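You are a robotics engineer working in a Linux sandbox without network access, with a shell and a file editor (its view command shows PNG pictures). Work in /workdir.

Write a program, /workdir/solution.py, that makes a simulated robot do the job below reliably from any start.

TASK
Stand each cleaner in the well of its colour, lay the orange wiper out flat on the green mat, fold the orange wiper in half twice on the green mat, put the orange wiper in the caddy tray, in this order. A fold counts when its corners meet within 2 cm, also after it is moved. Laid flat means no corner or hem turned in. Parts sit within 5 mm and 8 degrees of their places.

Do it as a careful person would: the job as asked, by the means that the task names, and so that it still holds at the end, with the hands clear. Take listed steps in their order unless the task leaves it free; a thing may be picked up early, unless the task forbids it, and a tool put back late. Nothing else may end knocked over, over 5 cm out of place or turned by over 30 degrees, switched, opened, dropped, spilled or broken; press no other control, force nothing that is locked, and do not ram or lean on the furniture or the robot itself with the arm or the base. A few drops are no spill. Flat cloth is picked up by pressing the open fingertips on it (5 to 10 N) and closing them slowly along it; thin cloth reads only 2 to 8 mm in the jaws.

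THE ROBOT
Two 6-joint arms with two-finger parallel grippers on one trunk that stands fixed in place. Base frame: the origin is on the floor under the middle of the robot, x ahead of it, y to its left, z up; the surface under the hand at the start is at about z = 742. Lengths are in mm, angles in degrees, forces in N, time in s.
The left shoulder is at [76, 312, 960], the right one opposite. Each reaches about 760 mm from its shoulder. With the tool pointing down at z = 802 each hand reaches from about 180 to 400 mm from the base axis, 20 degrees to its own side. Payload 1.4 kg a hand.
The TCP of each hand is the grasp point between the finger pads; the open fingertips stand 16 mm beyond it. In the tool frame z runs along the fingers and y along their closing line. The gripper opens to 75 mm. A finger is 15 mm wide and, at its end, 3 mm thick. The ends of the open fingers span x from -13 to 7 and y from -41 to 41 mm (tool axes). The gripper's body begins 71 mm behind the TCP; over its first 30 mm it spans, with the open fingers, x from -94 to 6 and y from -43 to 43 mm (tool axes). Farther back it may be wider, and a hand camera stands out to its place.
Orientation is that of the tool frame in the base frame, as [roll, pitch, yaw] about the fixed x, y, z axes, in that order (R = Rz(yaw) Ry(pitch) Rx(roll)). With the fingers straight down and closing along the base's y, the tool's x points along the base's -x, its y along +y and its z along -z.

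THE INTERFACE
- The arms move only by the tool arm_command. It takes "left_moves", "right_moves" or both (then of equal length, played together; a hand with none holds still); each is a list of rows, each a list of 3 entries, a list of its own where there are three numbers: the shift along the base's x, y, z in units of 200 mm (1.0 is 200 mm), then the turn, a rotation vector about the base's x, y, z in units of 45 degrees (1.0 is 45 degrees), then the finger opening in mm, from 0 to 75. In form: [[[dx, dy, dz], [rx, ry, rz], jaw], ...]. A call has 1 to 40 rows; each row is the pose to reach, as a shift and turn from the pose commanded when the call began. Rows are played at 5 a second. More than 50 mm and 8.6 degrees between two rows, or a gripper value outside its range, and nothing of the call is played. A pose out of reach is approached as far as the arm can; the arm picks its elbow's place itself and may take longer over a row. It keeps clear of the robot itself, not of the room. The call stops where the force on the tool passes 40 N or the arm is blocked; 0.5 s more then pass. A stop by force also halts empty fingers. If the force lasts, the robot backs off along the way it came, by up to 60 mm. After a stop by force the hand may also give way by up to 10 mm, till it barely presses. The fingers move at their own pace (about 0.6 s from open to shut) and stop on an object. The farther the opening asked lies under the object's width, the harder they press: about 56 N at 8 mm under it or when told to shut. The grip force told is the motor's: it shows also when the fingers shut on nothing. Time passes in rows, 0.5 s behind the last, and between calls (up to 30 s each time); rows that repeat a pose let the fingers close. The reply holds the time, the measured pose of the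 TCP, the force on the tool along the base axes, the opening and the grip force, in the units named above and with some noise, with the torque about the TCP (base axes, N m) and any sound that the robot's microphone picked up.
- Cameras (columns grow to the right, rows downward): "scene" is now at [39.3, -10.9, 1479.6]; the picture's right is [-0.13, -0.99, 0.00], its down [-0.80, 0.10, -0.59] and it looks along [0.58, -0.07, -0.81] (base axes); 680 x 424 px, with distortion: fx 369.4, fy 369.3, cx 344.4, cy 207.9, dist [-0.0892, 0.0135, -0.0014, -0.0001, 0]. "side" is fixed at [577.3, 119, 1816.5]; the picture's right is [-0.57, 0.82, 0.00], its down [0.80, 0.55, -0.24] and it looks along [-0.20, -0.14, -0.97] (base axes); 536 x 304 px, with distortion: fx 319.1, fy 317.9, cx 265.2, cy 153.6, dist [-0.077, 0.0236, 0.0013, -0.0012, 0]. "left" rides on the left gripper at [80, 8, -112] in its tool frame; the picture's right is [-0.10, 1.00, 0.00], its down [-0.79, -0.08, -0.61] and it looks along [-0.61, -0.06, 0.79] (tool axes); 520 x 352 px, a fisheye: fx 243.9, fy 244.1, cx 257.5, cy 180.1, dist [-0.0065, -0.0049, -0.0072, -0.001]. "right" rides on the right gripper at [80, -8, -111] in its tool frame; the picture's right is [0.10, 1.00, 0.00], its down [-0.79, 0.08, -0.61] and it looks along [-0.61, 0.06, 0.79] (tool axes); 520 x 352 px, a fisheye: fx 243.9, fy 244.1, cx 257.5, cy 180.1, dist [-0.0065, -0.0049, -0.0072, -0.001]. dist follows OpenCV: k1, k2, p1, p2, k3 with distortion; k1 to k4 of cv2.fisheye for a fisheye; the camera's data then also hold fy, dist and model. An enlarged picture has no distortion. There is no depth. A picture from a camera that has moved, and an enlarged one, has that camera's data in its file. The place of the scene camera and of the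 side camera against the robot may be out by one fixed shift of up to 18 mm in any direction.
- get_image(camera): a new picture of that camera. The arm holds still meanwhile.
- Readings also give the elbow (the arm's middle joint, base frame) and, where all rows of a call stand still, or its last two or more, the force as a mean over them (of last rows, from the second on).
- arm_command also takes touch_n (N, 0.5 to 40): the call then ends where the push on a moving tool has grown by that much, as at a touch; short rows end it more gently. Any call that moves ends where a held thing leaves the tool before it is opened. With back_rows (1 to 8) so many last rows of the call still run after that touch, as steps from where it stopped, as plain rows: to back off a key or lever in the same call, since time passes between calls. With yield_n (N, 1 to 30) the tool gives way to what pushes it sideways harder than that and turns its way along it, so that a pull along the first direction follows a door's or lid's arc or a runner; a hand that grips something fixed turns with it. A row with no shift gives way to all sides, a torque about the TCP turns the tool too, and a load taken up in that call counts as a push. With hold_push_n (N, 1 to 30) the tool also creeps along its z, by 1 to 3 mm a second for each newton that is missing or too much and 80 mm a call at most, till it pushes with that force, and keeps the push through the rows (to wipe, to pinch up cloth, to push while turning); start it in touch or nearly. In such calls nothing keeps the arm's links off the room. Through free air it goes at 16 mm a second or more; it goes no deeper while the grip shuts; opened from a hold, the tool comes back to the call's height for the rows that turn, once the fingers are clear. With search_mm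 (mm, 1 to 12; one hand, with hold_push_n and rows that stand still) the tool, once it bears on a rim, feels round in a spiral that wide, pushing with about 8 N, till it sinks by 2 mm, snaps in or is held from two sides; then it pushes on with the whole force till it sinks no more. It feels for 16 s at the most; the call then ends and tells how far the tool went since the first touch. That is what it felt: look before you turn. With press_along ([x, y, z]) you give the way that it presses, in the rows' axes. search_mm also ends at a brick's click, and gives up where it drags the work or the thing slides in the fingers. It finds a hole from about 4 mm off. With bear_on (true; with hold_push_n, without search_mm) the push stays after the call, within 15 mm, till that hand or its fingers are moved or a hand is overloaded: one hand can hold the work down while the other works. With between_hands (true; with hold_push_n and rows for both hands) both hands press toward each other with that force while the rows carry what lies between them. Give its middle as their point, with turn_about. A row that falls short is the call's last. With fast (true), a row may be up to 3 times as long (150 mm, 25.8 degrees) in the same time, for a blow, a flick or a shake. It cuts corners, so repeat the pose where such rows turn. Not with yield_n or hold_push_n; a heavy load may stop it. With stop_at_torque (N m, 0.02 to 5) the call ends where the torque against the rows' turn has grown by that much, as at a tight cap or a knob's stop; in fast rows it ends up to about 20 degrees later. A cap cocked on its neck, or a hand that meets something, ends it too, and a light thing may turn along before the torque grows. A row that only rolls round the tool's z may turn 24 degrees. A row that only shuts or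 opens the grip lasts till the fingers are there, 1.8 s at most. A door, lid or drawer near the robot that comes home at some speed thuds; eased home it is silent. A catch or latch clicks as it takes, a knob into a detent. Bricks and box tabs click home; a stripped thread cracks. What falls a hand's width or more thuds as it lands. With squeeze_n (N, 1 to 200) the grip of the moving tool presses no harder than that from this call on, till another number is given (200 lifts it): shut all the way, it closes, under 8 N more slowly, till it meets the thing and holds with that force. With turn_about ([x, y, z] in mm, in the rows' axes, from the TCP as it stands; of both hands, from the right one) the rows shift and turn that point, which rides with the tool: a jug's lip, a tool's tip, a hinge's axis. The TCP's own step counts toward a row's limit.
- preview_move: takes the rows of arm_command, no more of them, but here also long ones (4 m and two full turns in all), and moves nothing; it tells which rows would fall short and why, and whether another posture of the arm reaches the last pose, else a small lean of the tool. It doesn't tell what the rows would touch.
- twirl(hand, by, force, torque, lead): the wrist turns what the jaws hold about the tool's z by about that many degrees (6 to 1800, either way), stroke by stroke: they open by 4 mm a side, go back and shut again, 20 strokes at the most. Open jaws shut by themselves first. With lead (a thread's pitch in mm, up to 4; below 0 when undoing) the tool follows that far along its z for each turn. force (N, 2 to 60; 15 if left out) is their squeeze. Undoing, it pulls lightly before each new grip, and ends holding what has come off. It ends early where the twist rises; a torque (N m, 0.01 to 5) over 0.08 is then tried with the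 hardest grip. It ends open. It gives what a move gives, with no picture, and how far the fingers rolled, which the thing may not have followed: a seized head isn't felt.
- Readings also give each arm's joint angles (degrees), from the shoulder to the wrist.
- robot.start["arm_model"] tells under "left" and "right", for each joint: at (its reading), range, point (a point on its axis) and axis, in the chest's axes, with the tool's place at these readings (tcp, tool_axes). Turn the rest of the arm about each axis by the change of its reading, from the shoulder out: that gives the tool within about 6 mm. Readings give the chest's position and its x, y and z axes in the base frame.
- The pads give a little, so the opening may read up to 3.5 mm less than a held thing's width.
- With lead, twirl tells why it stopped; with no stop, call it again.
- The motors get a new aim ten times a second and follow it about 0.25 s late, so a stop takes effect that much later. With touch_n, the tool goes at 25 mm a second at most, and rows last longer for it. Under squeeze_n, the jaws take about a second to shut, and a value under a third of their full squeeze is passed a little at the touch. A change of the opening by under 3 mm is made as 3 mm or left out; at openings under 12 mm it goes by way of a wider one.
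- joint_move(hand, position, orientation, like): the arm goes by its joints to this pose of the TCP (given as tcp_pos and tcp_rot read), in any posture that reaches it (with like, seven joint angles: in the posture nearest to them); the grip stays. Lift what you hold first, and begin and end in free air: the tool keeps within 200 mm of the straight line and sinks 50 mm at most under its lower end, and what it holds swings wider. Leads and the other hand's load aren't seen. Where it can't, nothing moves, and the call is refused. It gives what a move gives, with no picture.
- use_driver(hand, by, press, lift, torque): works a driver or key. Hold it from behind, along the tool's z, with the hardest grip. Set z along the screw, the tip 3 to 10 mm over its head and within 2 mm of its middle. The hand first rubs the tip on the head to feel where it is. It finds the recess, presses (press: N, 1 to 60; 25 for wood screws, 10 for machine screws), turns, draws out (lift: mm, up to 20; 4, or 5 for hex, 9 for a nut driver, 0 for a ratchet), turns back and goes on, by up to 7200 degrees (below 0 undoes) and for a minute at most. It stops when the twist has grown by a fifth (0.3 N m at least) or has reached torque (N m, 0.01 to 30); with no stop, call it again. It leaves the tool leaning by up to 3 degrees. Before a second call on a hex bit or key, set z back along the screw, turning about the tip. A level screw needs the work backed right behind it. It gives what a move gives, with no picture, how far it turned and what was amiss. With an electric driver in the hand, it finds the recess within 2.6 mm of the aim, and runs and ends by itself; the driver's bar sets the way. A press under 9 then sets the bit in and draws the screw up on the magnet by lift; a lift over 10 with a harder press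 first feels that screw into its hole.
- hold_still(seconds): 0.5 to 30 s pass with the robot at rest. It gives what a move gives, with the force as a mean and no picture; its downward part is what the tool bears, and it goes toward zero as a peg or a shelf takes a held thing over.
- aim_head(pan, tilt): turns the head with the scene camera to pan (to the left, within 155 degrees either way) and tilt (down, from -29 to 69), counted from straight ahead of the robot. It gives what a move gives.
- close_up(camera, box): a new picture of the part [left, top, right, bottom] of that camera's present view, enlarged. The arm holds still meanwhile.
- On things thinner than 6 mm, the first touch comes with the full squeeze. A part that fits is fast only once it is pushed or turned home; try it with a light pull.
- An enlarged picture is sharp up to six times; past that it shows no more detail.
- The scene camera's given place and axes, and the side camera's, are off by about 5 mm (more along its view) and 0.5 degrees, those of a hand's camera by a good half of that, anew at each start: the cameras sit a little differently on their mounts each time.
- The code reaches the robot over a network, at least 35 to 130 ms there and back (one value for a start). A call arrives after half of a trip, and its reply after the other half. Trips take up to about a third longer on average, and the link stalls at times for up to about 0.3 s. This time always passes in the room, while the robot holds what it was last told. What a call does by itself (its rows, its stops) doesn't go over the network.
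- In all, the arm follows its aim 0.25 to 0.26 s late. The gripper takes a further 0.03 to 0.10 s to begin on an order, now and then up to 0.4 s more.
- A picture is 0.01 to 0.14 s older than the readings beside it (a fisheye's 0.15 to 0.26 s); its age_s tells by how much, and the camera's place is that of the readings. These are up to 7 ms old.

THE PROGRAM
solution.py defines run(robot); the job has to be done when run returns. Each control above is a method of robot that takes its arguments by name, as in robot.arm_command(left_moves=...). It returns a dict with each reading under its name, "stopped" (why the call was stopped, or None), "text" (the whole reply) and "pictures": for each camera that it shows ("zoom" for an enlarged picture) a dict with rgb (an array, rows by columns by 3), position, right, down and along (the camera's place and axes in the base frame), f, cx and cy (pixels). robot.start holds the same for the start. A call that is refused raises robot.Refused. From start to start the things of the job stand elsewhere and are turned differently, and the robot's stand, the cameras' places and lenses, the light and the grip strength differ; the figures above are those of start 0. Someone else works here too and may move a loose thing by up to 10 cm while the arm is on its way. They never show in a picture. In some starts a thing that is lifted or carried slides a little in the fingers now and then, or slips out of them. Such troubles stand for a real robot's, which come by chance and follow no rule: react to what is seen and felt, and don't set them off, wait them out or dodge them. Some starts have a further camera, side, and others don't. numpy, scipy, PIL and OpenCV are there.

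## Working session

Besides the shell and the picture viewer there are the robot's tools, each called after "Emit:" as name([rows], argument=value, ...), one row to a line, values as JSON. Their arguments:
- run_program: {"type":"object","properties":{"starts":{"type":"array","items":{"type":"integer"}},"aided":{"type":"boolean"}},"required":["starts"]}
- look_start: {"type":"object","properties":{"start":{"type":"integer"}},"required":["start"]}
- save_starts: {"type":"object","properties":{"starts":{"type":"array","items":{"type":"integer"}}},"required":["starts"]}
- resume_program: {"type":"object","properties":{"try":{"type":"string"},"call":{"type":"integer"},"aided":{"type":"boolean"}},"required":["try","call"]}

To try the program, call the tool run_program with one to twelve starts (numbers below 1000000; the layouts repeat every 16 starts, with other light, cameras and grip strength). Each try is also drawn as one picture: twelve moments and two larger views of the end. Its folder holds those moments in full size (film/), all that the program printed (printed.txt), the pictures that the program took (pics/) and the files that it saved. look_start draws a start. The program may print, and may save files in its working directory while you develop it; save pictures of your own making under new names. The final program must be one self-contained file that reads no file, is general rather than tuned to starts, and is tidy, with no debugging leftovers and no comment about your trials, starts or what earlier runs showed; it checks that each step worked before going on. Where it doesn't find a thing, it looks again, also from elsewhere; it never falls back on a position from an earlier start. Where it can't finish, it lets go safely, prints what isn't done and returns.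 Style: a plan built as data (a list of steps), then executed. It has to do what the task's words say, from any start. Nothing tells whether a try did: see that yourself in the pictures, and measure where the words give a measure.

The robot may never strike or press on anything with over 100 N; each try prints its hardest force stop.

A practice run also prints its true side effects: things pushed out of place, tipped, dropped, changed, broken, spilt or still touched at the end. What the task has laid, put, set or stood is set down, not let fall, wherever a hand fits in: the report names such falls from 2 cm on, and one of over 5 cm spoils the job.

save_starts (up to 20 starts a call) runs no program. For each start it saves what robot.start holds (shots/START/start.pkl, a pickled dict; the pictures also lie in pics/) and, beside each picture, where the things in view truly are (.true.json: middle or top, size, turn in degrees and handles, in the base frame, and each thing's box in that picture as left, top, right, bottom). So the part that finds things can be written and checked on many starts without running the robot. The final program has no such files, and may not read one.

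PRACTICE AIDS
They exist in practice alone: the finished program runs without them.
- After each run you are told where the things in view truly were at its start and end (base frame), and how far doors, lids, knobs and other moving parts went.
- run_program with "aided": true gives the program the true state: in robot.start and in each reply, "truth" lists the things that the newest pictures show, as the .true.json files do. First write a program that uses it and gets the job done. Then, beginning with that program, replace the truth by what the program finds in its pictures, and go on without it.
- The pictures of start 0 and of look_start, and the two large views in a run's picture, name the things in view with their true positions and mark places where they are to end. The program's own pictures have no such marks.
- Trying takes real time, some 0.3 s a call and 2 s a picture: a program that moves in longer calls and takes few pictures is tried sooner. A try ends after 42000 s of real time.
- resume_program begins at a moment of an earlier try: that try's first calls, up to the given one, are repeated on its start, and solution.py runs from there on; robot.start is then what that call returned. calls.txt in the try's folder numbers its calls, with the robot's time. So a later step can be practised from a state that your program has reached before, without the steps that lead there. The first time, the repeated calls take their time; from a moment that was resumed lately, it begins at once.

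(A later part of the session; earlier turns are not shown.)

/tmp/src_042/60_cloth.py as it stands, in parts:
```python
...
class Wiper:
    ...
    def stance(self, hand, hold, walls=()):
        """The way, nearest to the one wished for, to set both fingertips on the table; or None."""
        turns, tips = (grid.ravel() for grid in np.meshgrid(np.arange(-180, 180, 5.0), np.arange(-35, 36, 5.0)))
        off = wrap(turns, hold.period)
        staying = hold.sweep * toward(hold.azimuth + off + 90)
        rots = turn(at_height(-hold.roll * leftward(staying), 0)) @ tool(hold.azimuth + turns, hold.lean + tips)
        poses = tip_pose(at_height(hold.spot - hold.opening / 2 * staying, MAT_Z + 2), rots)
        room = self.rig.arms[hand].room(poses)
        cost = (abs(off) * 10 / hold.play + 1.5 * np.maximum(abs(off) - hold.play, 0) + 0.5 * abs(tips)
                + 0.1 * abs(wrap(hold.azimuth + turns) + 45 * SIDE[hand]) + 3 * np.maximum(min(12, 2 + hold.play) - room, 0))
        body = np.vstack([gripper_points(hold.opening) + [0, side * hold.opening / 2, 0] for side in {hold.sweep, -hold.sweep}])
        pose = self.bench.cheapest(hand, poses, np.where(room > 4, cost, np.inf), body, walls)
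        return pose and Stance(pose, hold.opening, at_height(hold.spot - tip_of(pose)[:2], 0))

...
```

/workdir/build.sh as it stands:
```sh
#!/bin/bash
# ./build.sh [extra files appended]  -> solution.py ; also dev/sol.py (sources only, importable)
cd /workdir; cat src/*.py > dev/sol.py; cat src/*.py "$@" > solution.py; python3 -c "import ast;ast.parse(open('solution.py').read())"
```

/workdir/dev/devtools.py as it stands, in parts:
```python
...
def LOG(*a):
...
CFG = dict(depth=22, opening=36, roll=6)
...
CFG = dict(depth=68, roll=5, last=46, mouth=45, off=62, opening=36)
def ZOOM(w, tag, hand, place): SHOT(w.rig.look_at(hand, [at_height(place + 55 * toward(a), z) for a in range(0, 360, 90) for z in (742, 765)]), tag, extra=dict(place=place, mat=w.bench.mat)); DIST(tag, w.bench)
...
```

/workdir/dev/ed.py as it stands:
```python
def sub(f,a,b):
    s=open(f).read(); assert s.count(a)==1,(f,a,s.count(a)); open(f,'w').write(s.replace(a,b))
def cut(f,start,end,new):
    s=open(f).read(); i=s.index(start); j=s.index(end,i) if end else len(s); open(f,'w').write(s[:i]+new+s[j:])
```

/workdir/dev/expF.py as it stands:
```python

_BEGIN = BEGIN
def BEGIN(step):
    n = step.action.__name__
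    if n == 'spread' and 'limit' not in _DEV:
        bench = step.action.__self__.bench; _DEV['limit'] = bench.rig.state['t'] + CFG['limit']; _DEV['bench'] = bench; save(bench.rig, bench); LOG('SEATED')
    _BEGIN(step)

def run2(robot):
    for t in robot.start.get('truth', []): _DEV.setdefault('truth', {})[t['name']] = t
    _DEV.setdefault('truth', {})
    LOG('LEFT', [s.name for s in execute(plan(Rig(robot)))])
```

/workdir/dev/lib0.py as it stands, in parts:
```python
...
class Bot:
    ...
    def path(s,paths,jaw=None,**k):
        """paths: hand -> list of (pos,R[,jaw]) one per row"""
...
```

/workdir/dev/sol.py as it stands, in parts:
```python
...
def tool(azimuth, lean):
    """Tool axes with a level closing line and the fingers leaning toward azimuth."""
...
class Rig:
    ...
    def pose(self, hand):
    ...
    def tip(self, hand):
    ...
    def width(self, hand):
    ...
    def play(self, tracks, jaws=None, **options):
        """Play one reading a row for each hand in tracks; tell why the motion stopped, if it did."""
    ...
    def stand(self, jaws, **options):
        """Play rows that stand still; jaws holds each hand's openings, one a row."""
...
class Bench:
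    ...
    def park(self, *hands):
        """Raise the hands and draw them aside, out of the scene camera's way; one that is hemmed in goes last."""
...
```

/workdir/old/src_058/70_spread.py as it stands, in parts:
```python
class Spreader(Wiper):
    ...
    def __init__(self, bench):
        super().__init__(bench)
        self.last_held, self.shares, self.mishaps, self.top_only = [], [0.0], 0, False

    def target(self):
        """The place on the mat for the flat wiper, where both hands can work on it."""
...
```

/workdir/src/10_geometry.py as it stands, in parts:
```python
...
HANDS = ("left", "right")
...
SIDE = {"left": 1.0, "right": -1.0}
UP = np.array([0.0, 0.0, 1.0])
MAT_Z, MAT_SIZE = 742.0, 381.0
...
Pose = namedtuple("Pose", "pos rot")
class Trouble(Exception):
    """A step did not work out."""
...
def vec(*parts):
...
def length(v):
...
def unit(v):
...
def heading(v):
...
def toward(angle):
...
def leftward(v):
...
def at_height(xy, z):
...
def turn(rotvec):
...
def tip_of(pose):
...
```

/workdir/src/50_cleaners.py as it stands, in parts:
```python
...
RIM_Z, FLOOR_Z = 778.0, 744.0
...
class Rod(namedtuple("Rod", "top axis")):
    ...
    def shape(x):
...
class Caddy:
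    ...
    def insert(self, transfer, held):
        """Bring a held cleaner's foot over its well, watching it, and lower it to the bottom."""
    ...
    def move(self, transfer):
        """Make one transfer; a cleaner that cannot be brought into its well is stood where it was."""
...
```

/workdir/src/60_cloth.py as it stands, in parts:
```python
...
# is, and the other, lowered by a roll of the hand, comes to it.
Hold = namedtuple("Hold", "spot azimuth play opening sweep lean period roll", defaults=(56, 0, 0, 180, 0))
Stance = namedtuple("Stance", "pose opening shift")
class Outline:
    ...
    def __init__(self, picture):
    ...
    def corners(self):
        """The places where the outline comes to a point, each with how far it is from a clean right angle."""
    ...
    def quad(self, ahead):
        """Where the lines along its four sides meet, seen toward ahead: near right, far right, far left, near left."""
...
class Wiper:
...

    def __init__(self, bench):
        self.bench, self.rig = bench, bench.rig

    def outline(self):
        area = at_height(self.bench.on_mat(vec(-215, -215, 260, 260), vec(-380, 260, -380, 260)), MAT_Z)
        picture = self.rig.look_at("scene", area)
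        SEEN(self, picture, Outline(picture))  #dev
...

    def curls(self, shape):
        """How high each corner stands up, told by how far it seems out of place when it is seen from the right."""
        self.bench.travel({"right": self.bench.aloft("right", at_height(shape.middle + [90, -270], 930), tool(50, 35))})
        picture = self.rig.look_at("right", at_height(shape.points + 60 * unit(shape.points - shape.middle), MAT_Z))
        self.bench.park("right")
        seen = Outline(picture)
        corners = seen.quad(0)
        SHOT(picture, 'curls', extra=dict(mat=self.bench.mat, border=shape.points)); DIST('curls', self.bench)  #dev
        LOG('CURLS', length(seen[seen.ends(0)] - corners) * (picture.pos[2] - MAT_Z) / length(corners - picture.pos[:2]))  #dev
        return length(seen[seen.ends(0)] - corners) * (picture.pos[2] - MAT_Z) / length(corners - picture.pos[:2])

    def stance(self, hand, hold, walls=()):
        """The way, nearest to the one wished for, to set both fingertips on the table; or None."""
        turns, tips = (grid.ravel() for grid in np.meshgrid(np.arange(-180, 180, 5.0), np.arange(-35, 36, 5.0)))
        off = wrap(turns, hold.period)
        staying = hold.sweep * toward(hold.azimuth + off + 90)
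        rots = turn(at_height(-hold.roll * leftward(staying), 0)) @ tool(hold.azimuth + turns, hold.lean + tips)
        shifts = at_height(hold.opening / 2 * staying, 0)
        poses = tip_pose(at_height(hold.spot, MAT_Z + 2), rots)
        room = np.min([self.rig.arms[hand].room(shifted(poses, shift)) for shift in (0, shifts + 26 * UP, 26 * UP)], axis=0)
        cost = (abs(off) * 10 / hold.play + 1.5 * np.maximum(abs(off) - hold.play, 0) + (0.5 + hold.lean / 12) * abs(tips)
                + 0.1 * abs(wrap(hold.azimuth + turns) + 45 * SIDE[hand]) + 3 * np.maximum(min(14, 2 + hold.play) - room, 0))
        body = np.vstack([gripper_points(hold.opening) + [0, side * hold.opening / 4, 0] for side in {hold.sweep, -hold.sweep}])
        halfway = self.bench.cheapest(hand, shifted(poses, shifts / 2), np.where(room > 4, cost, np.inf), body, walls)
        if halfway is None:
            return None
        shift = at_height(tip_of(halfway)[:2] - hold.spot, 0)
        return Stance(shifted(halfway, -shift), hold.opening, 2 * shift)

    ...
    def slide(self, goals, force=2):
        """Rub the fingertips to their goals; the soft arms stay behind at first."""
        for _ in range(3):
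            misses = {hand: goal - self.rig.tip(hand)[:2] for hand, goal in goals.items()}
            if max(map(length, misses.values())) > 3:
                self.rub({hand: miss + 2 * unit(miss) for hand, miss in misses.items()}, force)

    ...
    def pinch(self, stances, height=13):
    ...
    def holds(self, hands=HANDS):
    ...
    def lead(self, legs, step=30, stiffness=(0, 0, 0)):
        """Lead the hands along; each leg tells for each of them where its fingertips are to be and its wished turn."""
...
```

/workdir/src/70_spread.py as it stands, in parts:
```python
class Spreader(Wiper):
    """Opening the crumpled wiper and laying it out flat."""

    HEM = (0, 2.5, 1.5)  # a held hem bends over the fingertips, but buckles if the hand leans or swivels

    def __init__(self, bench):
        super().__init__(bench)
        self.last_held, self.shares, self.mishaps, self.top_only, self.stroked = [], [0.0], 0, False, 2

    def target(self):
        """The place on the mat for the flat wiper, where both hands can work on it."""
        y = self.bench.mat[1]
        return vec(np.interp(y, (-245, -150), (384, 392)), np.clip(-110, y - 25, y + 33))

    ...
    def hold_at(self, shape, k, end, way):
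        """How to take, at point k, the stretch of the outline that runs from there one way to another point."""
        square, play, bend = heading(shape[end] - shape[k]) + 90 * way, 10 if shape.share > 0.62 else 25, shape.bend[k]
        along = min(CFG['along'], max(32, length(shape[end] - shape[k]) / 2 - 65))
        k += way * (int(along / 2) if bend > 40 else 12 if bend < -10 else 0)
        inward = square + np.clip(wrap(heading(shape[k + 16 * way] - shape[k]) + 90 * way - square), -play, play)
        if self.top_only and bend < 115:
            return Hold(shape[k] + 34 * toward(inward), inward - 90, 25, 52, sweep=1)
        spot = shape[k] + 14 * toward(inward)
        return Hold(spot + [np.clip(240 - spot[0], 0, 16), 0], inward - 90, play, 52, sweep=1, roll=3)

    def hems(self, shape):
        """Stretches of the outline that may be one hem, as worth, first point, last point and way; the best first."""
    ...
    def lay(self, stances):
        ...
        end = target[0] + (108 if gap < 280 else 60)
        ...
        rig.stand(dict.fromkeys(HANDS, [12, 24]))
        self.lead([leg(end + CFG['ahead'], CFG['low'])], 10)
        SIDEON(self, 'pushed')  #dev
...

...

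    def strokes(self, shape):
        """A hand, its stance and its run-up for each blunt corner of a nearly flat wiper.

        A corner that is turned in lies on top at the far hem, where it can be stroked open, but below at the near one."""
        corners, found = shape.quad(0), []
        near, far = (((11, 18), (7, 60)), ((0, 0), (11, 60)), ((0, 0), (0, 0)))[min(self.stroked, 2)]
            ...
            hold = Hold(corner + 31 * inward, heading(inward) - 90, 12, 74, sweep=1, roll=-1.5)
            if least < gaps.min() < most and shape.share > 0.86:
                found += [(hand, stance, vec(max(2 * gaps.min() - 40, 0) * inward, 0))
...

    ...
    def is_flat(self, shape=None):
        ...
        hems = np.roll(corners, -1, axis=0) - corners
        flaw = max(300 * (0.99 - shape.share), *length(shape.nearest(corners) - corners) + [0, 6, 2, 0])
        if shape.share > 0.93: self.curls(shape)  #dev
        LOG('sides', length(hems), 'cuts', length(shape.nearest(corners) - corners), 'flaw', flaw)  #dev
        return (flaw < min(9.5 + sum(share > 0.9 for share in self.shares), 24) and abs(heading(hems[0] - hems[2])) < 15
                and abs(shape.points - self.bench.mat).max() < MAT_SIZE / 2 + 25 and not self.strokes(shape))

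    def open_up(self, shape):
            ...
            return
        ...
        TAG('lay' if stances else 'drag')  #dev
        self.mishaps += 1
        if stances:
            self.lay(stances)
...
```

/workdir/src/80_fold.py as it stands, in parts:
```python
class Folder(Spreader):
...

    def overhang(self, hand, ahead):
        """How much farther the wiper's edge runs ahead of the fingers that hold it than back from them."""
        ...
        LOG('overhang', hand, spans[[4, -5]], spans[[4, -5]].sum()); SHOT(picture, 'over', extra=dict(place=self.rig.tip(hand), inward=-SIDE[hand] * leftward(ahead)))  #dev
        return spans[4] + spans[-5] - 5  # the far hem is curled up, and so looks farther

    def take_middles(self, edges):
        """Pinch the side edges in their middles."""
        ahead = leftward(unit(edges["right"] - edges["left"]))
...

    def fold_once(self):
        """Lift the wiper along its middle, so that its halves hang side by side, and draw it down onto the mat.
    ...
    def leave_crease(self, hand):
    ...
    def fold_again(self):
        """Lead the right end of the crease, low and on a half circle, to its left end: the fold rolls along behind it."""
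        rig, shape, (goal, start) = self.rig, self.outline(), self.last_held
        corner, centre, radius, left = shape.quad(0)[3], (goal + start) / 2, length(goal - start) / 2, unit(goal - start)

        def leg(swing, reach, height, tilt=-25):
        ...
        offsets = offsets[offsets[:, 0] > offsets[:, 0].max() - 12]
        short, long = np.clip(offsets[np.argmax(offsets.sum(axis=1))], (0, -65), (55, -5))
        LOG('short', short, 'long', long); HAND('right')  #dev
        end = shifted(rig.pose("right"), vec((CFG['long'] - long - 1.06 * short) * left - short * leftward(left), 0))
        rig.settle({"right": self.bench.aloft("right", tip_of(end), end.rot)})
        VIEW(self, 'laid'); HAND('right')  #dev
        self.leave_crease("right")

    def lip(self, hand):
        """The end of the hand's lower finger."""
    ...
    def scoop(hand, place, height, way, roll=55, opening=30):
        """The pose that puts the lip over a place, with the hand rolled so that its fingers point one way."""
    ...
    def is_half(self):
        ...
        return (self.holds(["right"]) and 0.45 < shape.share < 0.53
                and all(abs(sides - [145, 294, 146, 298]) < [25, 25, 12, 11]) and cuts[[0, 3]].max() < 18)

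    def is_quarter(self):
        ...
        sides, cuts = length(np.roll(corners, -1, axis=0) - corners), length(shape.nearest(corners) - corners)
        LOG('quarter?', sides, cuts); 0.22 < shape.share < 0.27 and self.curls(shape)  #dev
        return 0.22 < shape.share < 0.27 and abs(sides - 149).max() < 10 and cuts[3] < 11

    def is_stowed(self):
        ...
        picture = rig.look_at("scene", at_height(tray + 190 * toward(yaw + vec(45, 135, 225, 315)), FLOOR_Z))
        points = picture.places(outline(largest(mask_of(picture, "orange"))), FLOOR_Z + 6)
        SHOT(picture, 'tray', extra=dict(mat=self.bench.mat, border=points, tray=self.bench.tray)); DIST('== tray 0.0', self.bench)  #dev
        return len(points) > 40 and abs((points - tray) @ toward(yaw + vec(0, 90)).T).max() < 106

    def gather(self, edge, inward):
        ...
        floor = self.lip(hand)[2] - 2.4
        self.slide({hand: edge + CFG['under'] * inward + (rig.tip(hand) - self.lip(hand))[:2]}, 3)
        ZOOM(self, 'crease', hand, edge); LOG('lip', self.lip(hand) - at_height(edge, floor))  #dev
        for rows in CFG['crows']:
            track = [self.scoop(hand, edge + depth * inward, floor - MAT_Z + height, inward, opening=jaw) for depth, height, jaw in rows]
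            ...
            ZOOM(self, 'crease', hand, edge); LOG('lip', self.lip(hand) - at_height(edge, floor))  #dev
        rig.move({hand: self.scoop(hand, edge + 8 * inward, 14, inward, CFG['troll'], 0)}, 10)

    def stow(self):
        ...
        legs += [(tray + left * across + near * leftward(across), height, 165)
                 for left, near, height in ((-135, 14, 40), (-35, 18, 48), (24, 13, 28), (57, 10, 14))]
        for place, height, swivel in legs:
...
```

```bash
cd /workdir; rm -rf old/src_099; cp -r src old/src_099; python3 - <<'E'
import sys; sys.path.insert(0,'dev')
from ed import *
cut('src/60_cloth.py','    def curls(self, shape):','    def stance(self, hand','')
f='src/70_spread.py'
sub(f,'''+ [0, 6, 2, 0])
        if shape.share > 0.93: self.curls(shape)  #dev
''','''+ [0, 3, 2, 0])
''')
sub(f,'''        self.last_held, self.shares, self.mishaps, self.top_only, self.stroked = [], [0.0], 0, False, 2
''','''        self.last_held, self.shares, self.mishaps, self.top_only = [], [0.0], 0, False
        self.laid, self.stroked = False, 0
''')
sub(f,'''    HEM = (0, 2.5, 1.5)  # a held hem bends over the fingertips, but buckles if the hand leans or swivels
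''','''    HEM = (0, 2.5, 1.5)  # a held hem bends over the fingertips, but buckles if the hand leans or swivels
    INSET = 22  # a hem is held this far from its corners
''')
s=open(f).read().replace("CFG['along']","self.INSET"); open(f,'w').write(s)
cut(f,'''        self.lead([leg(end + CFG['ahead']''','''    def strokes(self''','''        self.lead([leg(end + 18, 11)], 10)
        rig.stand({"right": [16, 8, 0, 0]})
        self.lead([{**leg(end + 46, height, -8), "right": leg(end + 18, 11)["right"]} for height in (6, 50)], 10)
        self.uncurl()
        self.bench.park(*HANDS)
        self.laid, self.stroked = True, 0

    def uncurl(self):
        """The pinch has creased the hem, so that it would curl up. Bend it the other way, and smooth it outward."""
        rig = self.rig
        spot, rot = rig.tip("right")[:2], rig.pose("right").rot

        def leg(back, height, tilt):
            slant = 18 * (back > 0)
            return {"right": Pose(at_height(spot - back * toward(-slant), MAT_Z + height),
                                  turn(-slant * back / 50 * UP) @ turn([0, tilt, 0]) @ rot)}

        LOG('REGRIP', rig.width('right'))  #dev
        if self.holds(["right"]):
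            self.lead([leg(16, 28, 0), leg(46, 48, 10), leg(76, 42, 22), leg(100, 8, 32)], 20, self.HEM)
            self.lead([leg(84, 32, 20), leg(60, 44, 10), leg(30, 38, 8), leg(-4, 16, 8)], 20, self.HEM)
        rig.stand({"right": [12, 24]})
        self.lead([leg(-28, 8, -8), leg(-28, 50, -8)], 10)

''')
sub(f,'''        A corner that is turned in lies on top at the far hem, where it can be stroked open, but below at the near one."""''',
'''        A corner that is turned in lies on top at the far hem, where it can be stroked open, but below at the near one.
        The far right corner is left alone: it would stay bent, and it is the one that ends uppermost."""''')
sub(f,'''if least < gaps.min() < most and shape.share > 0.86:''','''if self.laid and least < gaps.min() < most and shape.share > 0.86:''')
sub(f,'''        return (flaw < min(9.5 + sum(share > 0.9 for share in self.shares), 24) and abs(heading(hems[0] - hems[2])) < 15
                and abs(shape.points - self.bench.mat).max() < MAT_SIZE / 2 + 25 and not self.strokes(shape))''',
'''        return (self.laid and flaw < min(9.5 + sum(share > 0.9 for share in self.shares), 18)
                and abs(heading(hems[0] - hems[2])) < 15 and abs(shape.points - self.bench.mat).max() < MAT_SIZE / 2 + 25
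                and not self.strokes(shape))''')
sub(f,'''        self.mishaps += 1
''','''        self.mishaps, self.laid = self.mishaps + 1, False
''')
f='src/80_fold.py'
sub(f,'''    def overhang(self''','''    def __init__(self, bench):
        super().__init__(bench)
        self.rolls = {"left": 0.0, "right": 0.3}  # these make both fingertips bear alike
        self.lean, self.open_corner = 0.0, None

    def overhang(self''')
sub(f,"spans[4] + spans[-5] - 5","spans[4] + spans[-5] - 3")
cut(f,'''        """Pinch the side edges in their middles."""''','''    def fold_once''','''        """Pinch the side edges in their middles. A hand drifts toward the fingertip that bears harder."""
        ahead = leftward(unit(edges["right"] - edges["left"]))
        self.laid = False
        for depth in (9, 13, 17):
            stances = self.stances({hand: Hold(edge - depth * SIDE[hand] * leftward(ahead), heading(ahead) - 90 * SIDE[hand],
                                               3, 49, period=360, roll=self.rolls[hand] * SIDE[hand])
                                    for hand, edge in edges.items() if not self.holds([hand])})
            self.pinch(stances)
            for hand, stance in stances.items():
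                self.rolls[hand] += 0.12 * np.clip((self.shut_at[hand] - tip_of(stance.pose))[:2] @ ahead, -8, 8)
            if self.holds():
                break
        if not self.holds() or max([abs(self.overhang(hand, ahead)) for hand in HANDS]) > 14:
            raise Trouble("the fingers have missed the middle of the wiper")

''')
sub(f,'''        corner, centre, radius, left = shape.quad(0)[3], (goal + start) / 2, length(goal - start) / 2, unit(goal - start)
''','''        centre, radius, left = (goal + start) / 2, length(goal - start) / 2, unit(goal - start)
''')
sub(f,'''        rig, shape, (goal, start) = self.rig, self.outline(), self.last_held
''','''        rig, corner, (goal, start) = self.rig, self.outline().quad(0)[3], self.last_held
''')
sub(f,'''(0, -65), (55, -5))
''','''(0, -65), (55, -5)) + [4, -6]
''')
sub(f,'''vec((CFG['long'] - long - 1.06 * short) * left - short * leftward(left), 0))''','''-vec((long + 1.06 * short) * left + short * leftward(left), 0))''')
sub(f,'''        self.leave_crease("right")
''','''        self.leave_crease("right")
        self.open_corner = corner
''')
sub(f,'''all(abs(sides - [145, 294, 146, 298]) < [25, 25, 12, 11]) and cuts[[0, 3]].max() < 18)''','''all(abs(sides - [150, 294, 147, 298]) < [11, 16, 10, 9]) and all(cuts[[0, 3]] < [12, 18]))''')
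sub(f,'''        LOG('quarter?', sides, cuts); 0.22 < shape.share < 0.27 and self.curls(shape)  #dev
        return 0.22 < shape.share < 0.27 and abs(sides - 149).max() < 10 and cuts[3] < 11
''','''        LOG('quarter?', sides, cuts, self.open_corner is not None and corners[3] - self.open_corner)  #dev
        return (self.open_corner is not None and length(corners[3] - self.open_corner) < 18
                and 0.22 < shape.share < 0.27 and abs(sides - 149).max() < 11 and cuts[3] < 11)
''')
sub(f,'''"orange"))), FLOOR_Z + 6)''','''"orange"))), RIM_Z)''')
sub(f,'''.max() < 106''','''.max() < 104''')
sub(f,"CFG['under']","11"); sub(f,"CFG['troll']","15")
cut(f,'''        ZOOM(self, 'crease', hand, edge); LOG('lip', self.lip(hand) - at_height(edge, floor))  #dev
        for rows''','''        rig.move({hand: self.scoop(hand, edge + 8''','''        jaws = [30, 24, 18, 13, 0, 0]
        track = [self.scoop(hand, edge + depth * inward, floor - MAT_Z + height, inward, opening=jaw)
                 for depth, height, jaw in zip((12, 13, 13, 13, 13, 13), (3, 4, 5, 6, 7, 7), jaws)]
        rig.play({hand: list(map(rig.arms[hand].told, track))}, {hand: jaws})
''')
sub(f,'''((-135, 14, 40), (-35, 18, 48), (24, 13, 28), (57, 10, 14))''','''((-135, 9, 40), (-35, 9, 48), (22, 6, 28), (53, 4, 14))''')
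E
grep -n "RIM_Z\|FLOOR_Z *[=,]" src/10_geometry.py src/50_cleaners.py | head -5; sed -n 1,45p src/10_geometry.py
```

```text
src/50_cleaners.py:11:RIM_Z, FLOOR_Z = 778.0, 744.0
src/50_cleaners.py:169:    PARTS = {"wells": (0, -2, (32, 100), RIM_Z), "front rim": (-229, -2, (3, 100), 768),
src/50_cleaners.py:205:        row = sight_wells(picture, self.row or Row(vec(bench.on_mat(60, 320), RIM_Z), bench.mat_yaw), 120,
src/50_cleaners.py:210:        self.row = Row(vec(strike(picture.pos, row.middle - picture.pos, RIM_Z), RIM_Z), row.yaw)
src/50_cleaners.py:249:        eyes = placed(poses, self.rig.mounts[hand].pos[None]) + (RIM_Z - FLOOR_Z) * UP
"""Stand four cleaners in their wells, then spread, fold and stow a wiper.

Lengths are in mm and angles in degrees. Places are given in a frame that is
the robot's base frame as the scene camera sees it, levelled on the green mat.
"""
import contextlib
import functools
import itertools
from collections import namedtuple

import cv2
import numpy as np
from scipy import ndimage, optimize
from scipy.spatial import KDTree
from scipy.spatial.transform import Rotation

HANDS = ("left", "right")
OTHER = {"left": "right", "right": "left"}
SIDE = {"left": 1.0, "right": -1.0}
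UP = np.array([0.0, 0.0, 1.0])

MAT_Z, MAT_SIZE = 742.0, 381.0
TABLE_Z = 740.0
WIPER_SIZE = 296.0
FINGERTIP = np.array([0.0, 0.0, 14.0])

Pose = namedtuple("Pose", "pos rot")


class Trouble(Exception):
    """A step did not work out."""


# ---------------------------------------------------------------- geometry

def vec(*parts):
    return np.hstack(parts).astype(float)


def length(v):
    return np.linalg.norm(v, axis=-1)


def unit(v):
    return v / np.maximum(length(v), 1e-9)[..., None]
```

```bash
cd /workdir; python3 - <<'E'
import sys; sys.path.insert(0,'dev')
from ed import *
f='src/80_fold.py'
sub(f,'"orange"))), RIM_Z)','"orange"))), FLOOR_Z + 20)')
sub(f,'self.shut_at[hand]','self.rig.tip(hand)')
sub(f,'''            if self.holds():
                break
''','''            LOG('ROLLS', self.rolls)  #dev
            if self.holds():
                break
''')
f='src/60_cloth.py'
sub(f,'''        staying = hold.sweep * toward(hold.azimuth + off + 90)
        rots = turn(at_height(-hold.roll * leftward(staying), 0)) @ tool(hold.azimuth + turns, hold.lean + tips)
        shifts = at_height(hold.opening / 2 * staying, 0)
''','''        ahead = toward(hold.azimuth + off)
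        rots = turn(at_height(hold.roll * (hold.sweep or 1) * ahead, 0)) @ tool(hold.azimuth + turns, tips)
        shifts = at_height(hold.opening / 2 * hold.sweep * leftward(ahead), 0)
''')
sub(f,'''(0.5 + hold.lean / 12) * abs(tips)''','''0.5 * abs(tips)''')
sub(f,'''"spot azimuth play opening sweep lean period roll", defaults=(56, 0, 0, 180, 0))''','''"spot azimuth play opening sweep period roll", defaults=(56, 0, 180, 0))''')
E
grep -n "CFG" src/*.py; cat src/50_cleaners.py
```

```text
# ------------------------------------------------------------- the cleaners

# hole is the radius of the cleaner's well, and seat its place along the row of wells.
Cleaner = namedtuple("Cleaner", "name colour radius height cap_radius cap_height hole seat")
CLEANERS = (Cleaner("contact cleaner can", "red", 22.0, 125.0, 20.9, 30.0, 23.0, 66.5),
            Cleaner("alcohol bottle", "blue", 18.2, 100.0, 11.4, 21.0, 20.0, 12.5),
            Cleaner("swab tube", "green", 15.0, 90.0, 13.5, 21.5, 16.0, -34.5),
            Cleaner("grease pen", "yellow", 10.0, 110.0, 9.0, 21.0, 11.0, -74.5))
RIM_Z, FLOOR_Z = 778.0, 744.0
RING = 3.5  # the width of the coloured ring round each well

# How to move a cleaner: the poses that grip it where it is and in its well, each with the way that leads out.
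Transfer = namedtuple("Transfer", "cleaner hand pick pick_exit place place_exit")
Ways = namedtuple("Ways", "poses exits cost gaps")


class Rod(namedtuple("Rod", "top axis")):
    """A cleaner's pose: the middle of its top, and the way from there to its foot."""

    def at(self, depth):
        return self.top + np.multiply.outer(depth, self.axis)

    def placed(self, pose):
        return Rod(pose.pos + pose.rot @ self.top, pose.rot @ self.axis)


def barrel(rod, radius, depths, count=48):
    """Circles round a rod at these depths below its top."""
    first, second = np.linalg.svd(rod.axis[None])[2][1:]
    circle = radius * toward(np.arange(count) * 360 / count) @ [first, second]
    return (rod.at(depths)[:, None] + circle).reshape(-1, 3)


def hull(pixels):
    return pixels[cv2.convexHull(np.float32(pixels), returnPoints=False)[:, 0]]


def beyond(polygon, pixels):
    """How far each pixel lies outside a convex polygon."""
    normals = -leftward(unit(np.roll(polygon, -1, axis=0) - polygon))
    return (pixels @ normals.T - (polygon * normals).sum(axis=1)).max(axis=1)


def sight_caps(picture, cleaner, guess, spread, hinges=()):
    """The poses that explain a patch of a cleaner's colour as its cap, each after how well it does, best first.

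    The top may lie off the guess by spread along the three axes, and the rod may have turned about the hinges."""
    def moved(x):
        return Rod(guess.top + x[:3] * spread, turn(x[3:] @ np.reshape(hinges, (-1, 3))) @ guess.axis)

    def shape(x):
        return hull(picture.pixels(barrel(moved(x), cleaner.cap_radius, (0, cleaner.cap_height))))

    brush = cv2.getStructuringElement(cv2.MORPH_ELLIPSE, (1 + 2 * int(np.ptp(shape(np.zeros(3 + len(hinges))), axis=0).min() / 9),) * 2)
    labels, _ = ndimage.label(cv2.morphologyEx(np.uint8(mask_of(picture, cleaner.colour)), cv2.MORPH_OPEN, brush))
    found = [(0.0, guess)]
    for label in 1 + np.flatnonzero(np.bincount(labels.ravel())[1:] > 20):
        patch = np.argwhere(labels == label)[:, ::-1]
        across = np.linalg.svd(picture.rays(patch.mean(axis=0))[None])[2][1:]
        middle = guess.at(cleaner.cap_height / 2)
        x = vec(np.linalg.pinv(across * spread) @ across @ (picture.pos - middle), np.zeros(len(hinges)))
        if length(x) > 3 or not 0.35 < len(patch) / max(cv2.contourArea(np.float32(shape(x))), 1) < 2.2:
            continue
        border = outline(labels == label)
        x = robust_fit(lambda x: beyond(shape(x), border) + 0.9, x, (6, 1), lambda x: x, 5 / len(border) ** 0.5)
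        shared = np.sum(beyond(shape(x), patch) < 0)
        found.append((shared / (cv2.contourArea(np.float32(shape(x))) + len(patch) - shared), moved(x)))
    return sorted(found, key=lambda item: -item[0])


class Row(namedtuple("Row", "middle yaw")):
    """The caddy's row of wells; yaw is the heading from the tray to the wells."""

    def at(self, ahead, left):
        axis = toward(self.yaw)
        return self.middle + at_height(np.multiply.outer(ahead, axis) + np.multiply.outer(left, leftward(axis)), 0)

    def well(self, cleaner):
        return self.at(0, cleaner.seat)


def sight_wells(picture, guess, reach, cleaners, hidden):
    """The row of wells within reach of the guess, by the rings for these cleaners, or None.

    hidden are cleaners with their poses, in front of the rings."""
    masks = {cleaner: np.uint8(mask_of(picture, cleaner.colour)) for cleaner in cleaners}
    for cleaner, rod in hidden:
        cover = hull(picture.pixels(barrel(rod, cleaner.radius + 1, (0, cleaner.height))))
        cv2.fillConvexPoly(masks[cleaner], np.int32(cover), 0)
    steps = np.arange(-reach - 100, reach + 100.1, 1.5)
    ground = guess.middle + at_height(np.stack(np.meshgrid(steps, steps), axis=-1), 0)
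    pixels = picture.pixels(ground)
    around = np.hypot(*np.meshgrid(*[np.arange(-33, 33.1, 1.5)] * 2))
    scores = {}
    for cleaner, mask in masks.items():
        ring, beside = (abs(around - cleaner.hole - RING / 2 - off) < 1.6 for off in (0, 5))
        scores[cleaner] = cv2.filter2D(sample(mask, pixels) * picture.inside(pixels), -1,
                                       ring / ring.sum() - beside / beside.sum())
    yaws = guess.yaw + (np.arange(-30, 30.1, 1.5) if len(cleaners) > 1 else vec(0))
    votes = np.array([sum(np.roll(score, -np.int32(np.round(cleaner.seat * leftward(toward(yaw)) / 1.5))[::-1], (0, 1))
                          for cleaner, score in scores.items()) for yaw in yaws])
    k, *cell = np.unravel_index(np.argmax(votes), votes.shape)
    if votes.max() < 0.15 + 0.1 * len(cleaners):
        return None
    row = Row(ground[tuple(cell)], yaws[k])
    rays = {cleaner: picture.rays(np.argwhere(mask)[:, ::-1]) for cleaner, mask in masks.items() if mask.any()}

    def misses(x):
        moved = Row(row.middle + x[:3], row.yaw + x[3])
        return [length(strike(picture.pos, part, moved.middle[2]) - moved.well(cleaner)[:2]) - cleaner.hole - RING / 2
                for cleaner, part in rays.items()]

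    x, whole = np.zeros(4), rays
    for band in (4.5, 3.2):
        rays = whole
        rays = {cleaner: part[abs(miss) < band] for (cleaner, part), miss in zip(whole.items(), misses(x))}
        x = robust_fit(lambda x: vec(*misses(x)), x, (6,), lambda x: x / 8, 8 / sum(map(len, rays.values())) ** 0.5)
    return Row(row.middle + x[:3], row.yaw + x[3])


def sight_foot(picture, cleaner, well, rod, spread, resting):
    """The middle of a well and the shift of a held cleaner, from how its foot covers the dark hole; or None.

    The cleaner may lie off its guess by the rows of spread; a resting one stands on the rim."""
    def cover(shift, growth):
        sole = barrel(rod, cleaner.radius + growth - 1, (cleaner.height,))
        side = barrel(rod, cleaner.radius + growth, cleaner.height - vec(2, 45))
        return hull(picture.pixels(np.vstack([sole, side]) + shift))

    def border(mask):
        pixels = np.argwhere(mask & ~ndimage.binary_erosion(mask, border_value=1))[::2, ::-1]
        return pixels[length(strike(picture.pos, picture.rays(pixels), well[2]) - well[:2]) < cleaner.hole + 7]

    dark = cv2.GaussianBlur(np.float32(picture.rgb), (0, 0), 0.8).max(axis=-1) < 18
    inner = border(ndimage.binary_opening(dark, iterations=2))
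    outer = border(ndimage.binary_closing(dark | mask_of(picture, cleaner.colour), iterations=2))
    outer = outer[beyond(cover(3 * rod.axis, 2), outer) > 0]
    if min(len(inner), len(outer)) < 50:
        return None
    rays, grain = (picture.rays(inner), picture.rays(outer)), length(well - picture.pos) / picture.lens[0, 0]

    def misses(x):
        hole, ring = (length(strike(picture.pos, part, well[2] + x[2]) - well[:2] - x[:2]) - cleaner.hole for part in rays)
        return vec(np.maximum(hole, -grain * beyond(cover(x[3:6] @ spread, x[6]), inner)), ring - RING) + grain / 2

    def prior(x):
        height = (rod.at(cleaner.height) + x[3:6] @ spread - well - x[:3])[2]
        return vec(x[:3] / 3, x[3:6], x[6] / 0.35, resting * height / 0.2)

    fits = [robust_fit(misses, vec(np.zeros(5), slide, 0), (1.2, 0.4, 0.15), prior, 40 / len(inner) ** 0.5)
            for slide in (0, -1.2, 1.2)]
    x = min(fits, key=lambda x: np.minimum(abs(misses(x)), 0.5).sum())
    LOG('     fit', x[:3], x[3:6] * length(spread), x[6], 100 * np.mean(abs(misses(x)) < 0.35))
    SHOT(picture, 'foot', lines=[barrel(Rod(well + x[:3], UP), cleaner.hole, (0,)), barrel(rod, cleaner.radius + x[6], (cleaner.height - 2,)) + x[3:6] @ spread], extra=dict(colour=cleaner.colour, well=well, rod=rod, spread=spread, resting=resting))
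    return (well + x[:3], x[3:6] @ spread) if np.mean(abs(misses(x)) < 0.35) > 0.45 else None


class Caddy:
    """Finding the cleaners and standing them in their wells."""

    LEANS = np.arange(-20, 70, 6.0)
    DEPTHS = vec(12, 5)  # of the grip, below the cap
    AZIMUTHS = np.arange(-130, 131, 10.0)
    SLANTS = vec(0.8, 0.2)  # of the way in and out: 1 is along the fingers, 0 straight up

    # From the middle of the row of wells: how far ahead and to the left, half the size, and the top.
    PARTS = {"wells": (0, -2, (32, 100), RIM_Z), "front rim": (-229, -2, (3, 100), 768),
             "left rim": (-131, 96, (100, 3), 768), "right rim": (-131, -100, (100, 3), 768)}

    def __init__(self, bench):
        self.bench, self.rig = bench, bench.rig
        self.row, self.rods, self.seated = None, {}, set()

    def seat(self, cleaner):
        return Rod(at_height(self.row.well(cleaner), FLOOR_Z + cleaner.height), -UP)

    @staticmethod
    def post(cleaner, rod):
        return Post(rod.top[:2], cleaner.radius, rod.top[2])

    def locate(self, cleaner, picture):
        """Where a cleaner stands by a picture of the scene, with a closer look if that is news; or None."""
        def lies_at(rod, other):
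            return length(strike(picture.pos, rod.top - picture.pos, other.top[2]) - other.top[:2]) < 5

        anywhere = Rod(vec(self.bench.on_mat(200, 250), TABLE_Z + cleaner.height), -UP)
        rods = [rod for match, rod in sight_caps(picture, cleaner, anywhere, vec(130, 170, 0.2)) if match > 0.5]
        if cleaner in self.rods and any(lies_at(rod, self.rods[cleaner]) for rod in rods):
            return self.rods[cleaner]
        for rod in rods[:4]:
            closer = self.rig.look_at("scene", barrel(rod, 45, (-70, 40)))
            match, rod = sight_caps(closer, cleaner, rod, vec(35, 35, 0.2))[0]
            LOG('  closer', cleaner.colour, 100 * match)
            if match > 0.79:
                return self.seat(cleaner) if lies_at(rod, self.seat(cleaner)) else rod
        return None

    def survey(self):
        """Look for the caddy and the cleaners with the scene camera."""
        bench = self.bench
        area = at_height(bench.on_mat(vec(-60, -60, 450, 450), vec(-120, 560, -120, 560)), 800.0)
        picture = self.rig.look_at("scene", area)
        row = sight_wells(picture, self.row or Row(vec(bench.on_mat(60, 320), RIM_Z), bench.mat_yaw), 120,
                          CLEANERS, [(cleaner, self.seat(cleaner)) for cleaner in self.seated])
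        if row is None and len(self.seated) < 2:
            raise Trouble("the caddy is not to be seen")
        row = row or self.row
        self.row = Row(vec(strike(picture.pos, row.middle - picture.pos, RIM_Z), RIM_Z), row.yaw)
        bench.tray = self.row.at(-131, -2)[:2], row.yaw
        for name, (ahead, left, half, top) in self.PARTS.items():
            bench.things[name] = Block(self.row.at(ahead, left)[:2], row.yaw, half, TABLE_Z, top)
        for cleaner in CLEANERS:
            rod = self.locate(cleaner, picture)
            LOG('survey', cleaner.colour, rod and rod.top, ERR(bench, cleaner, rod))
            if rod is None:
                self.rods.pop(cleaner, None)
                self.seated.discard(cleaner)
                continue
            (self.seated.add if rod.top[2] > TABLE_Z + cleaner.height + 2 else self.seated.discard)(cleaner)
            self.rods[cleaner] = rod
            bench.things[cleaner.name] = self.post(cleaner, rod)
        SHOT(picture, 'survey', marks=[self.row.well(c) for c in CLEANERS] + [r.top for r in self.rods.values()])

    def ways_in(self, hand, cleaner, rod, opening, rise, others):
        """All ways to grip an upright cleaner: poses, exits, a cost, and the gaps to the fixed and the other things."""
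        lean, depth, azimuth, slant = np.meshgrid(self.LEANS, self.DEPTHS + cleaner.cap_height, self.AZIMUTHS,
                                                  self.SLANTS, indexing="ij")
        poses = Pose(rod.top - depth[..., None] * UP, tool(azimuth.ravel(), lean.ravel()).reshape(*lean.shape, 3, 3))
        back = slant * np.tan(np.radians(np.clip(lean, 0, 48)))
        exits = (depth + 40)[..., None] * at_height(-back[..., None] * toward(azimuth), 1.0)
        arm = self.rig.arms[hand]
        room = np.min([arm.room(shifted(poses, shift)) for shift in (0, exits, rise * UP)], axis=0)
        reached = room > 3
        cost = np.where(reached, 2 * np.maximum(12 - room, 0) + 0.2 * abs(lean) + 2 * np.maximum(-lean, 0)
                        + 3 * (depth.max() > depth) + 0.04 * abs(wrap(azimuth - arm.bearing(rod.top))) + 1 - slant, np.inf)
        ways = Pose(poses.pos[reached] + np.multiply.outer((0, 0.45, 1), exits[reached]), poses.rot[reached])
        groups = {"fixed": [TABLE, *self.bench.obstacles([other.name for other in CLEANERS])], **others}
        gaps = {name: np.full(cost.shape, np.inf) for name in groups}
        for name, group in groups.items():
            if reached.any():
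                gaps[name][reached] = clearance(ways, gripper_points(opening), group).min(axis=0)
        return Ways(poses, exits, cost, gaps)

    def blindness(self, hand, cleaner, poses, post):
        """A cost for how far a post hides a cleaner's well from the camera of the hand that brings the cleaner."""
        well = self.row.well(cleaner)
        eyes = placed(poses, self.rig.mounts[hand].pos[None]) + (RIM_Z - FLOOR_Z) * UP
        gap = post.distance(well + (eyes - well) * np.linspace(0.05, 0.8, 16)[:, None]).min(axis=-1)
        return 300 * np.clip(0.9 - gap / cleaner.radius, 0, 1) ** 2

    def choose(self):
        """The transfer with which the safest order of all that are still to be made begins."""
        waiting = [cleaner for cleaner in self.rods if cleaner not in self.seated]
        options, blind = {}, {}
        for cleaner, hand in itertools.product(waiting, HANDS):
            others = {(other, seated): [self.post(other, self.seat(other) if seated else self.rods[other])]
                      for other in self.rods for seated in (False, True) if other != cleaner}
            options[cleaner, hand] = (
                self.ways_in(hand, cleaner, self.rods[cleaner], 2 * cleaner.radius + 18, 20, others),
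                self.ways_in(hand, cleaner, self.seat(cleaner), 2 * cleaner.radius + 8, 50, others))
            blind[cleaner, hand] = {key: self.blindness(hand, cleaner, options[cleaner, hand][1].poses, post)
                                    for key, (post,) in others.items()}

        @functools.cache
        def best(cleaner, seated):
            found = []
            for hand in HANDS:
                costs, around = [], [(other, other in seated) for other in self.rods if other != cleaner]
                for _, _, cost, gaps in options[cleaner, hand]:
                    gap = np.min([gaps[key] for key in ["fixed", *around]], axis=0)
                    costs.append(cost + 0.25 * np.maximum(18 - gap, 0) ** 2 + 1000 * (gap < 2))
                costs[1] += sum(blind[cleaner, hand][key] for key in around)
                total = sum(cost.min(axis=(2, 3)) for cost in costs)
                grip = np.unravel_index(np.argmin(total), total.shape)
                ends = []
                for (poses, exits, _, gaps), cost in zip(options[cleaner, hand], costs):
                    k = grip + np.unravel_index(np.argmin(cost[grip]), cost.shape[2:])
                    ends += [Pose(poses.pos[k], poses.rot[k]), exits[k]]
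                found.append((total[grip], Transfer(cleaner, hand, *ends)))
            return min(found, key=lambda item: item[0])

        orders = [[best(cleaner, frozenset(self.seated.union(order[:k]))) for k, cleaner in enumerate(order)]
                  for order in itertools.permutations(waiting)]
        order = min(orders, key=lambda order: sum(min(cost, 3000 - 100 * k) for k, (cost, _) in enumerate(order)))
        LOG('order', *[f"{t.cleaner.colour} {t.hand[0]} c{c:.0f} lean{np.degrees(np.arcsin(-t.pick.rot[2, 0])):.0f} az{heading(-leftward(t.pick.rot[:2, 1])):.0f}/{heading(-leftward(t.place.rot[:2, 1])):.0f} |" for c, t in order])
        if order[0][0] >= 1000:
            raise Trouble(f"no hand has room to move the {order[0][1].cleaner.name}")
        return order[0][1]

    def pick(self, transfer):
        """Take a cleaner off the table; tell its pose in the tool frame."""
        rig, cleaner, hand = self.rig, transfer.cleaner, transfer.hand
        self.bench.travel({hand: shifted(transfer.pick, transfer.pick_exit)}, {hand: 2 * cleaner.radius + 18})
        rig.wait(0.5)
        picture = rig.look(hand)
        SHOT(picture, 'before', marks=[r.top for r in self.rods.values()])
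        for other, known in self.rods.items():
            sightings = [(match, length(unit(rod.top - picture.pos) - unit(known.top - picture.pos)) > 0.07)
                         for match, rod in sight_caps(picture, other, known, vec(40, 40, 3)) if match]
            if sightings and sightings[0][0] > 0.87 and all(elsewhere for _, elsewhere in sightings):
                raise Trouble(f"the {other.name} has been moved")
        known = self.rods[cleaner]
        picture = rig.look_at(hand, barrel(known, cleaner.cap_radius + 15, (-12, cleaner.cap_height + 12)))
        match, rod = sight_caps(picture, cleaner, known, vec(5, 5, 4))[0]
        shift = rod.top - known.top
        LOG('  before', shift, 100 * match)
        if match < 0.6:
            raise Trouble(f"the {cleaner.name} is not where it was")
        grip = shifted(transfer.pick, shift)
        rig.move({hand: shifted(grip, 0.5 * transfer.pick_exit)}, step=20)
        rig.move({hand: grip}, step=14)
        rig.settle({hand: grip})
        HAND(hand, f'  at grip {tip_of(grip)}')
        rig.stand({hand: np.linspace(rig.width(hand), 2 * cleaner.radius - 10, 6).tolist() + [0, 0]})
        HAND(hand, '  gripped')
        if abs(rig.width(hand) - 2 * cleaner.radius + 1.2) > 3:
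            raise Trouble(f"the fingers did not shut on the {cleaner.name}")
        pose = rig.pose(hand)
        return Rod((rod.top - pose.pos) @ pose.rot * [1, 0, 1], unit(rod.axis @ pose.rot * [1, 0, 1]))

    def carry(self, transfer, held, goal):
        cleaner, hand = transfer.cleaner, transfer.hand
        load = barrel(held, cleaner.radius, np.linspace(0, cleaner.height, 8), 8)
        self.rig.move({hand: shifted(self.rig.pose(hand), 12 * UP)}, step=10)
        self.rig.move({hand: self.bench.route(hand, goal, [load], [cleaner.name])}, step=30)

    def lower(self, hand, forces):
        """Let the hand sink, with these forces in turn, till it bears on something."""
        for force in forces:
            height = self.rig.tip(hand)[2]
            self.rig.stand({hand: [0] * (3 + force)}, hold_push_n=force, press_along=[0, 0, -1])
            LOG('   lower', height - self.rig.tip(hand)[2], self.rig.state[hand + '_ft_force'])
            if height - self.rig.tip(hand)[2] < 0.8 * force + 1:
                return

    def release(self, transfer, way_out):
        self.rig.stand({transfer.hand: [2 * transfer.cleaner.radius + 8] * 2})
        self.rig.move({transfer.hand: shifted(self.rig.pose(transfer.hand), way_out)}, step=20)

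    def insert(self, transfer, held):
        """Bring a held cleaner's foot over its well, watching it, and lower it to the bottom."""
        rig, cleaner, hand = self.rig, transfer.cleaner, transfer.hand
        self.carry(transfer, held, shifted(transfer.place, (RIM_Z - FLOOR_Z + 18) * UP))
        rig.wait(0.5)
        picture = rig.look_at(hand, barrel(Rod(self.row.well(cleaner), UP), cleaner.hole + 22, (0,)))
        row = sight_wells(picture, self.row, 18, [cleaner], [(cleaner, held.placed(rig.pose(hand)))])
        SHOT(picture, 'rings', lines=[barrel(Rod(row.well(cleaner), UP), cleaner.hole, (0,))] if row else [])
        if row is None:
            raise Trouble(f"the well of the {cleaner.name} is not where it was")
        LOG('  rings', row.middle - self.row.middle, ERR(self.bench, cleaner, held.placed(rig.pose(hand))))
        rot = turn(np.degrees(np.cross(transfer.place.rot @ held.axis, -UP))) @ transfer.place.rot
        spread = np.array([2 * np.cross([0, 1, 0], held.axis), [0, 1, 0], 4 * held.axis])
        well, foot = row.well(cleaner), held.at(cleaner.height)

        def watch(resting):
            pose = rig.pose(hand)
            picture = rig.look_at(hand, barrel(Rod(well, UP), cleaner.hole + 8, (0, 10)))
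            seen = sight_foot(picture, cleaner, well, held.placed(pose), spread @ pose.rot.T, resting)
            if seen: LOG('   foot', placed(pose, (held.at(cleaner.height) + seen[1] @ pose.rot)[None])[0] - seen[0], 'resting' if resting else '')
            else: LOG('   foot unseen')
            return (seen[0], held.at(cleaner.height) + seen[1] @ pose.rot) if seen else (well, foot)

        def depth():
            return well[2] - placed(rig.pose(hand), foot[None])[0, 2]

        for attempt in range(6):
            for height in (11, 7.5, 4.5, 2.5):
                rig.nudge(hand, Pose(well + height * UP - rot @ foot, rot))
                if height > 3:
                    well, foot = watch(resting=False)
            LOG('   FOOT', placed(rig.pose(hand), foot[None])[0] - well)
            self.lower(hand, (3, 4, 5, 5))
            if depth() > 7:
                break
            well, foot = watch(resting=True)
            held, spread = Rod(foot - cleaner.height * held.axis, held.axis), 0.8 * unit(spread)
            if abs(rig.width(hand) - 2 * cleaner.radius) > 5:
                raise Trouble(f"the {cleaner.name} has slipped in the fingers")
        else:
            raise Trouble(f"the {cleaner.name} does not go into its well")
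        if depth() < RIM_Z - FLOOR_Z - 6:
            self.lower(hand, (8, 8))
        LOG('   END', placed(rig.pose(hand), foot[None])[0] - well, 'attempts', attempt + 1)
        self.release(transfer, transfer.place_exit)
        self.bench.things[cleaner.name] = self.post(cleaner, self.seat(cleaner))
        self.seated.add(cleaner)

    def put_back(self, transfer, held):
        self.carry(transfer, held, shifted(transfer.pick, 12 * UP))
        self.lower(transfer.hand, (3, 3, 3, 3))
        self.release(transfer, transfer.pick_exit)

    def move(self, transfer):
        """Make one transfer; a cleaner that cannot be brought into its well is stood where it was."""
        held = self.pick(transfer)
        try:
            self.insert(transfer, held)
        except Trouble:
            if self.rig.jaw[transfer.hand] == 0 and self.rig.width(transfer.hand) > 10:
                self.put_back(transfer, held)
            raise

    def fill(self):
        """Stand in its well each cleaner that stands elsewhere."""
        for _ in CLEANERS:
            self.survey()
            if self.seated == set(self.rods):
                return
            transfer = self.choose()
            self.move(transfer)
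            self.bench.park(transfer.hand)

    def is_full(self):
        self.survey()
        return len(self.seated) == len(CLEANERS)
```

```bash
cd /workdir; echo "CFG.update(limit=900)" >> dev/devtools.py; ./build.sh dev/devtools.py dev/setup.py dev/expF.py; cd /tmp/dry; python k.py lay lay2 fold1 fold2 stow
```

```text
(360, -95)
   lay 45 s cpu 3 room/clear/gap/limb/tilt [  7  14  82  77 -31]     
   lay2 45 s cpu 3 room/clear/gap/limb/tilt [  6  24  59  25 -33]     
   fold1 30 s cpu 2 room/clear/gap/limb/tilt [  6  28  79  13 -25]     
   fold2 14 s cpu 1 room/clear/gap/limb/tilt [  9  24  99  99 -25]     
   stow 43 s cpu 2 room/clear/gap/limb/tilt [  7  15  99  74 -55]     r[ 350 -119  783]
(410, -245)
   lay 50 s cpu 4 room/clear/gap/limb/tilt [  9  14  66  77 -35]     
   lay2 47 s cpu 4 room/clear/gap/limb/tilt [  8  17  29  10 -46]     
   fold1 30 s cpu 2 room/clear/gap/limb/tilt [ 11  26  91  55 -25]     
   fold2 13 s cpu 1 room/clear/gap/limb/tilt [ 12  25  99  99 -25]     
   stow 42 s cpu 1 room/clear/gap/limb/tilt [  9  15  99  99 -55]     r[ 350 -242  783]
(360, -245)
   lay 50 s cpu 4 room/clear/gap/limb/tilt [  9  22  71  71 -40]     
   lay2 48 s cpu 3 room/clear/gap/limb/tilt [  8  17  50  10 -28]     
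   fold1 30 s cpu 2 room/clear/gap/limb/tilt [ 10  22  93  69 -25]     
   fold2 13 s cpu 1 room/clear/gap/limb/tilt [ 15  15  99  99 -25]     
   stow 43 s cpu 2 room/clear/gap/limb/tilt [  6  15  99  99 -55]     r[ 350 -242  783]
(360, -45)
   lay 44 s cpu 3 room/clear/gap/limb/tilt [  8  32  65  38 -27]     
   lay2 45 s cpu 3 room/clear/gap/limb/tilt [  7  24  56  14 -33]     
   fold1 29 s cpu 2 room/clear/gap/limb/tilt [  8  26  86  13 -25]     
   fold2 14 s cpu 1 room/clear/gap/limb/tilt [  9  24  99  99 -25]     
   stow 44 s cpu 2 room/clear/gap/limb/tilt [  7  14  99  72 -55]     r[350 -69 783]
(360, -195)
   lay 46 s cpu 3 room/clear/gap/limb/tilt [ 10  14  91  99 -36]     
   lay2 46 s cpu 3 room/clear/gap/limb/tilt [  8  13  59  20 -32]     
   fold1 31 s cpu 2 room/clear/gap/limb/tilt [  2  22  67  12 -25] l[389 -23 786]    
   fold2 13 s cpu 1 room/clear/gap/limb/tilt [ 13  23  99  99 -25]     
   stow 43 s cpu 2 room/clear/gap/limb/tilt [  8  15  99  99 -55]     r[ 350 -199  804]
(410, -145)
   lay 48 s cpu 3 room/clear/gap/limb/tilt [  6  17  70  53 -35]     
   lay2 45 s cpu 3 room/clear/gap/limb/tilt [  8  15  47   5 -32]     
   fold1 30 s cpu 2 room/clear/gap/limb/tilt [  9  26  86  29 -25]     
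   fold2 13 s cpu 1 room/clear/gap/limb/tilt [  9  25  99  99 -25]     
   stow 42 s cpu 2 room/clear/gap/limb/tilt [  9  15  99  99 -55]     r[ 350 -169  803]
```

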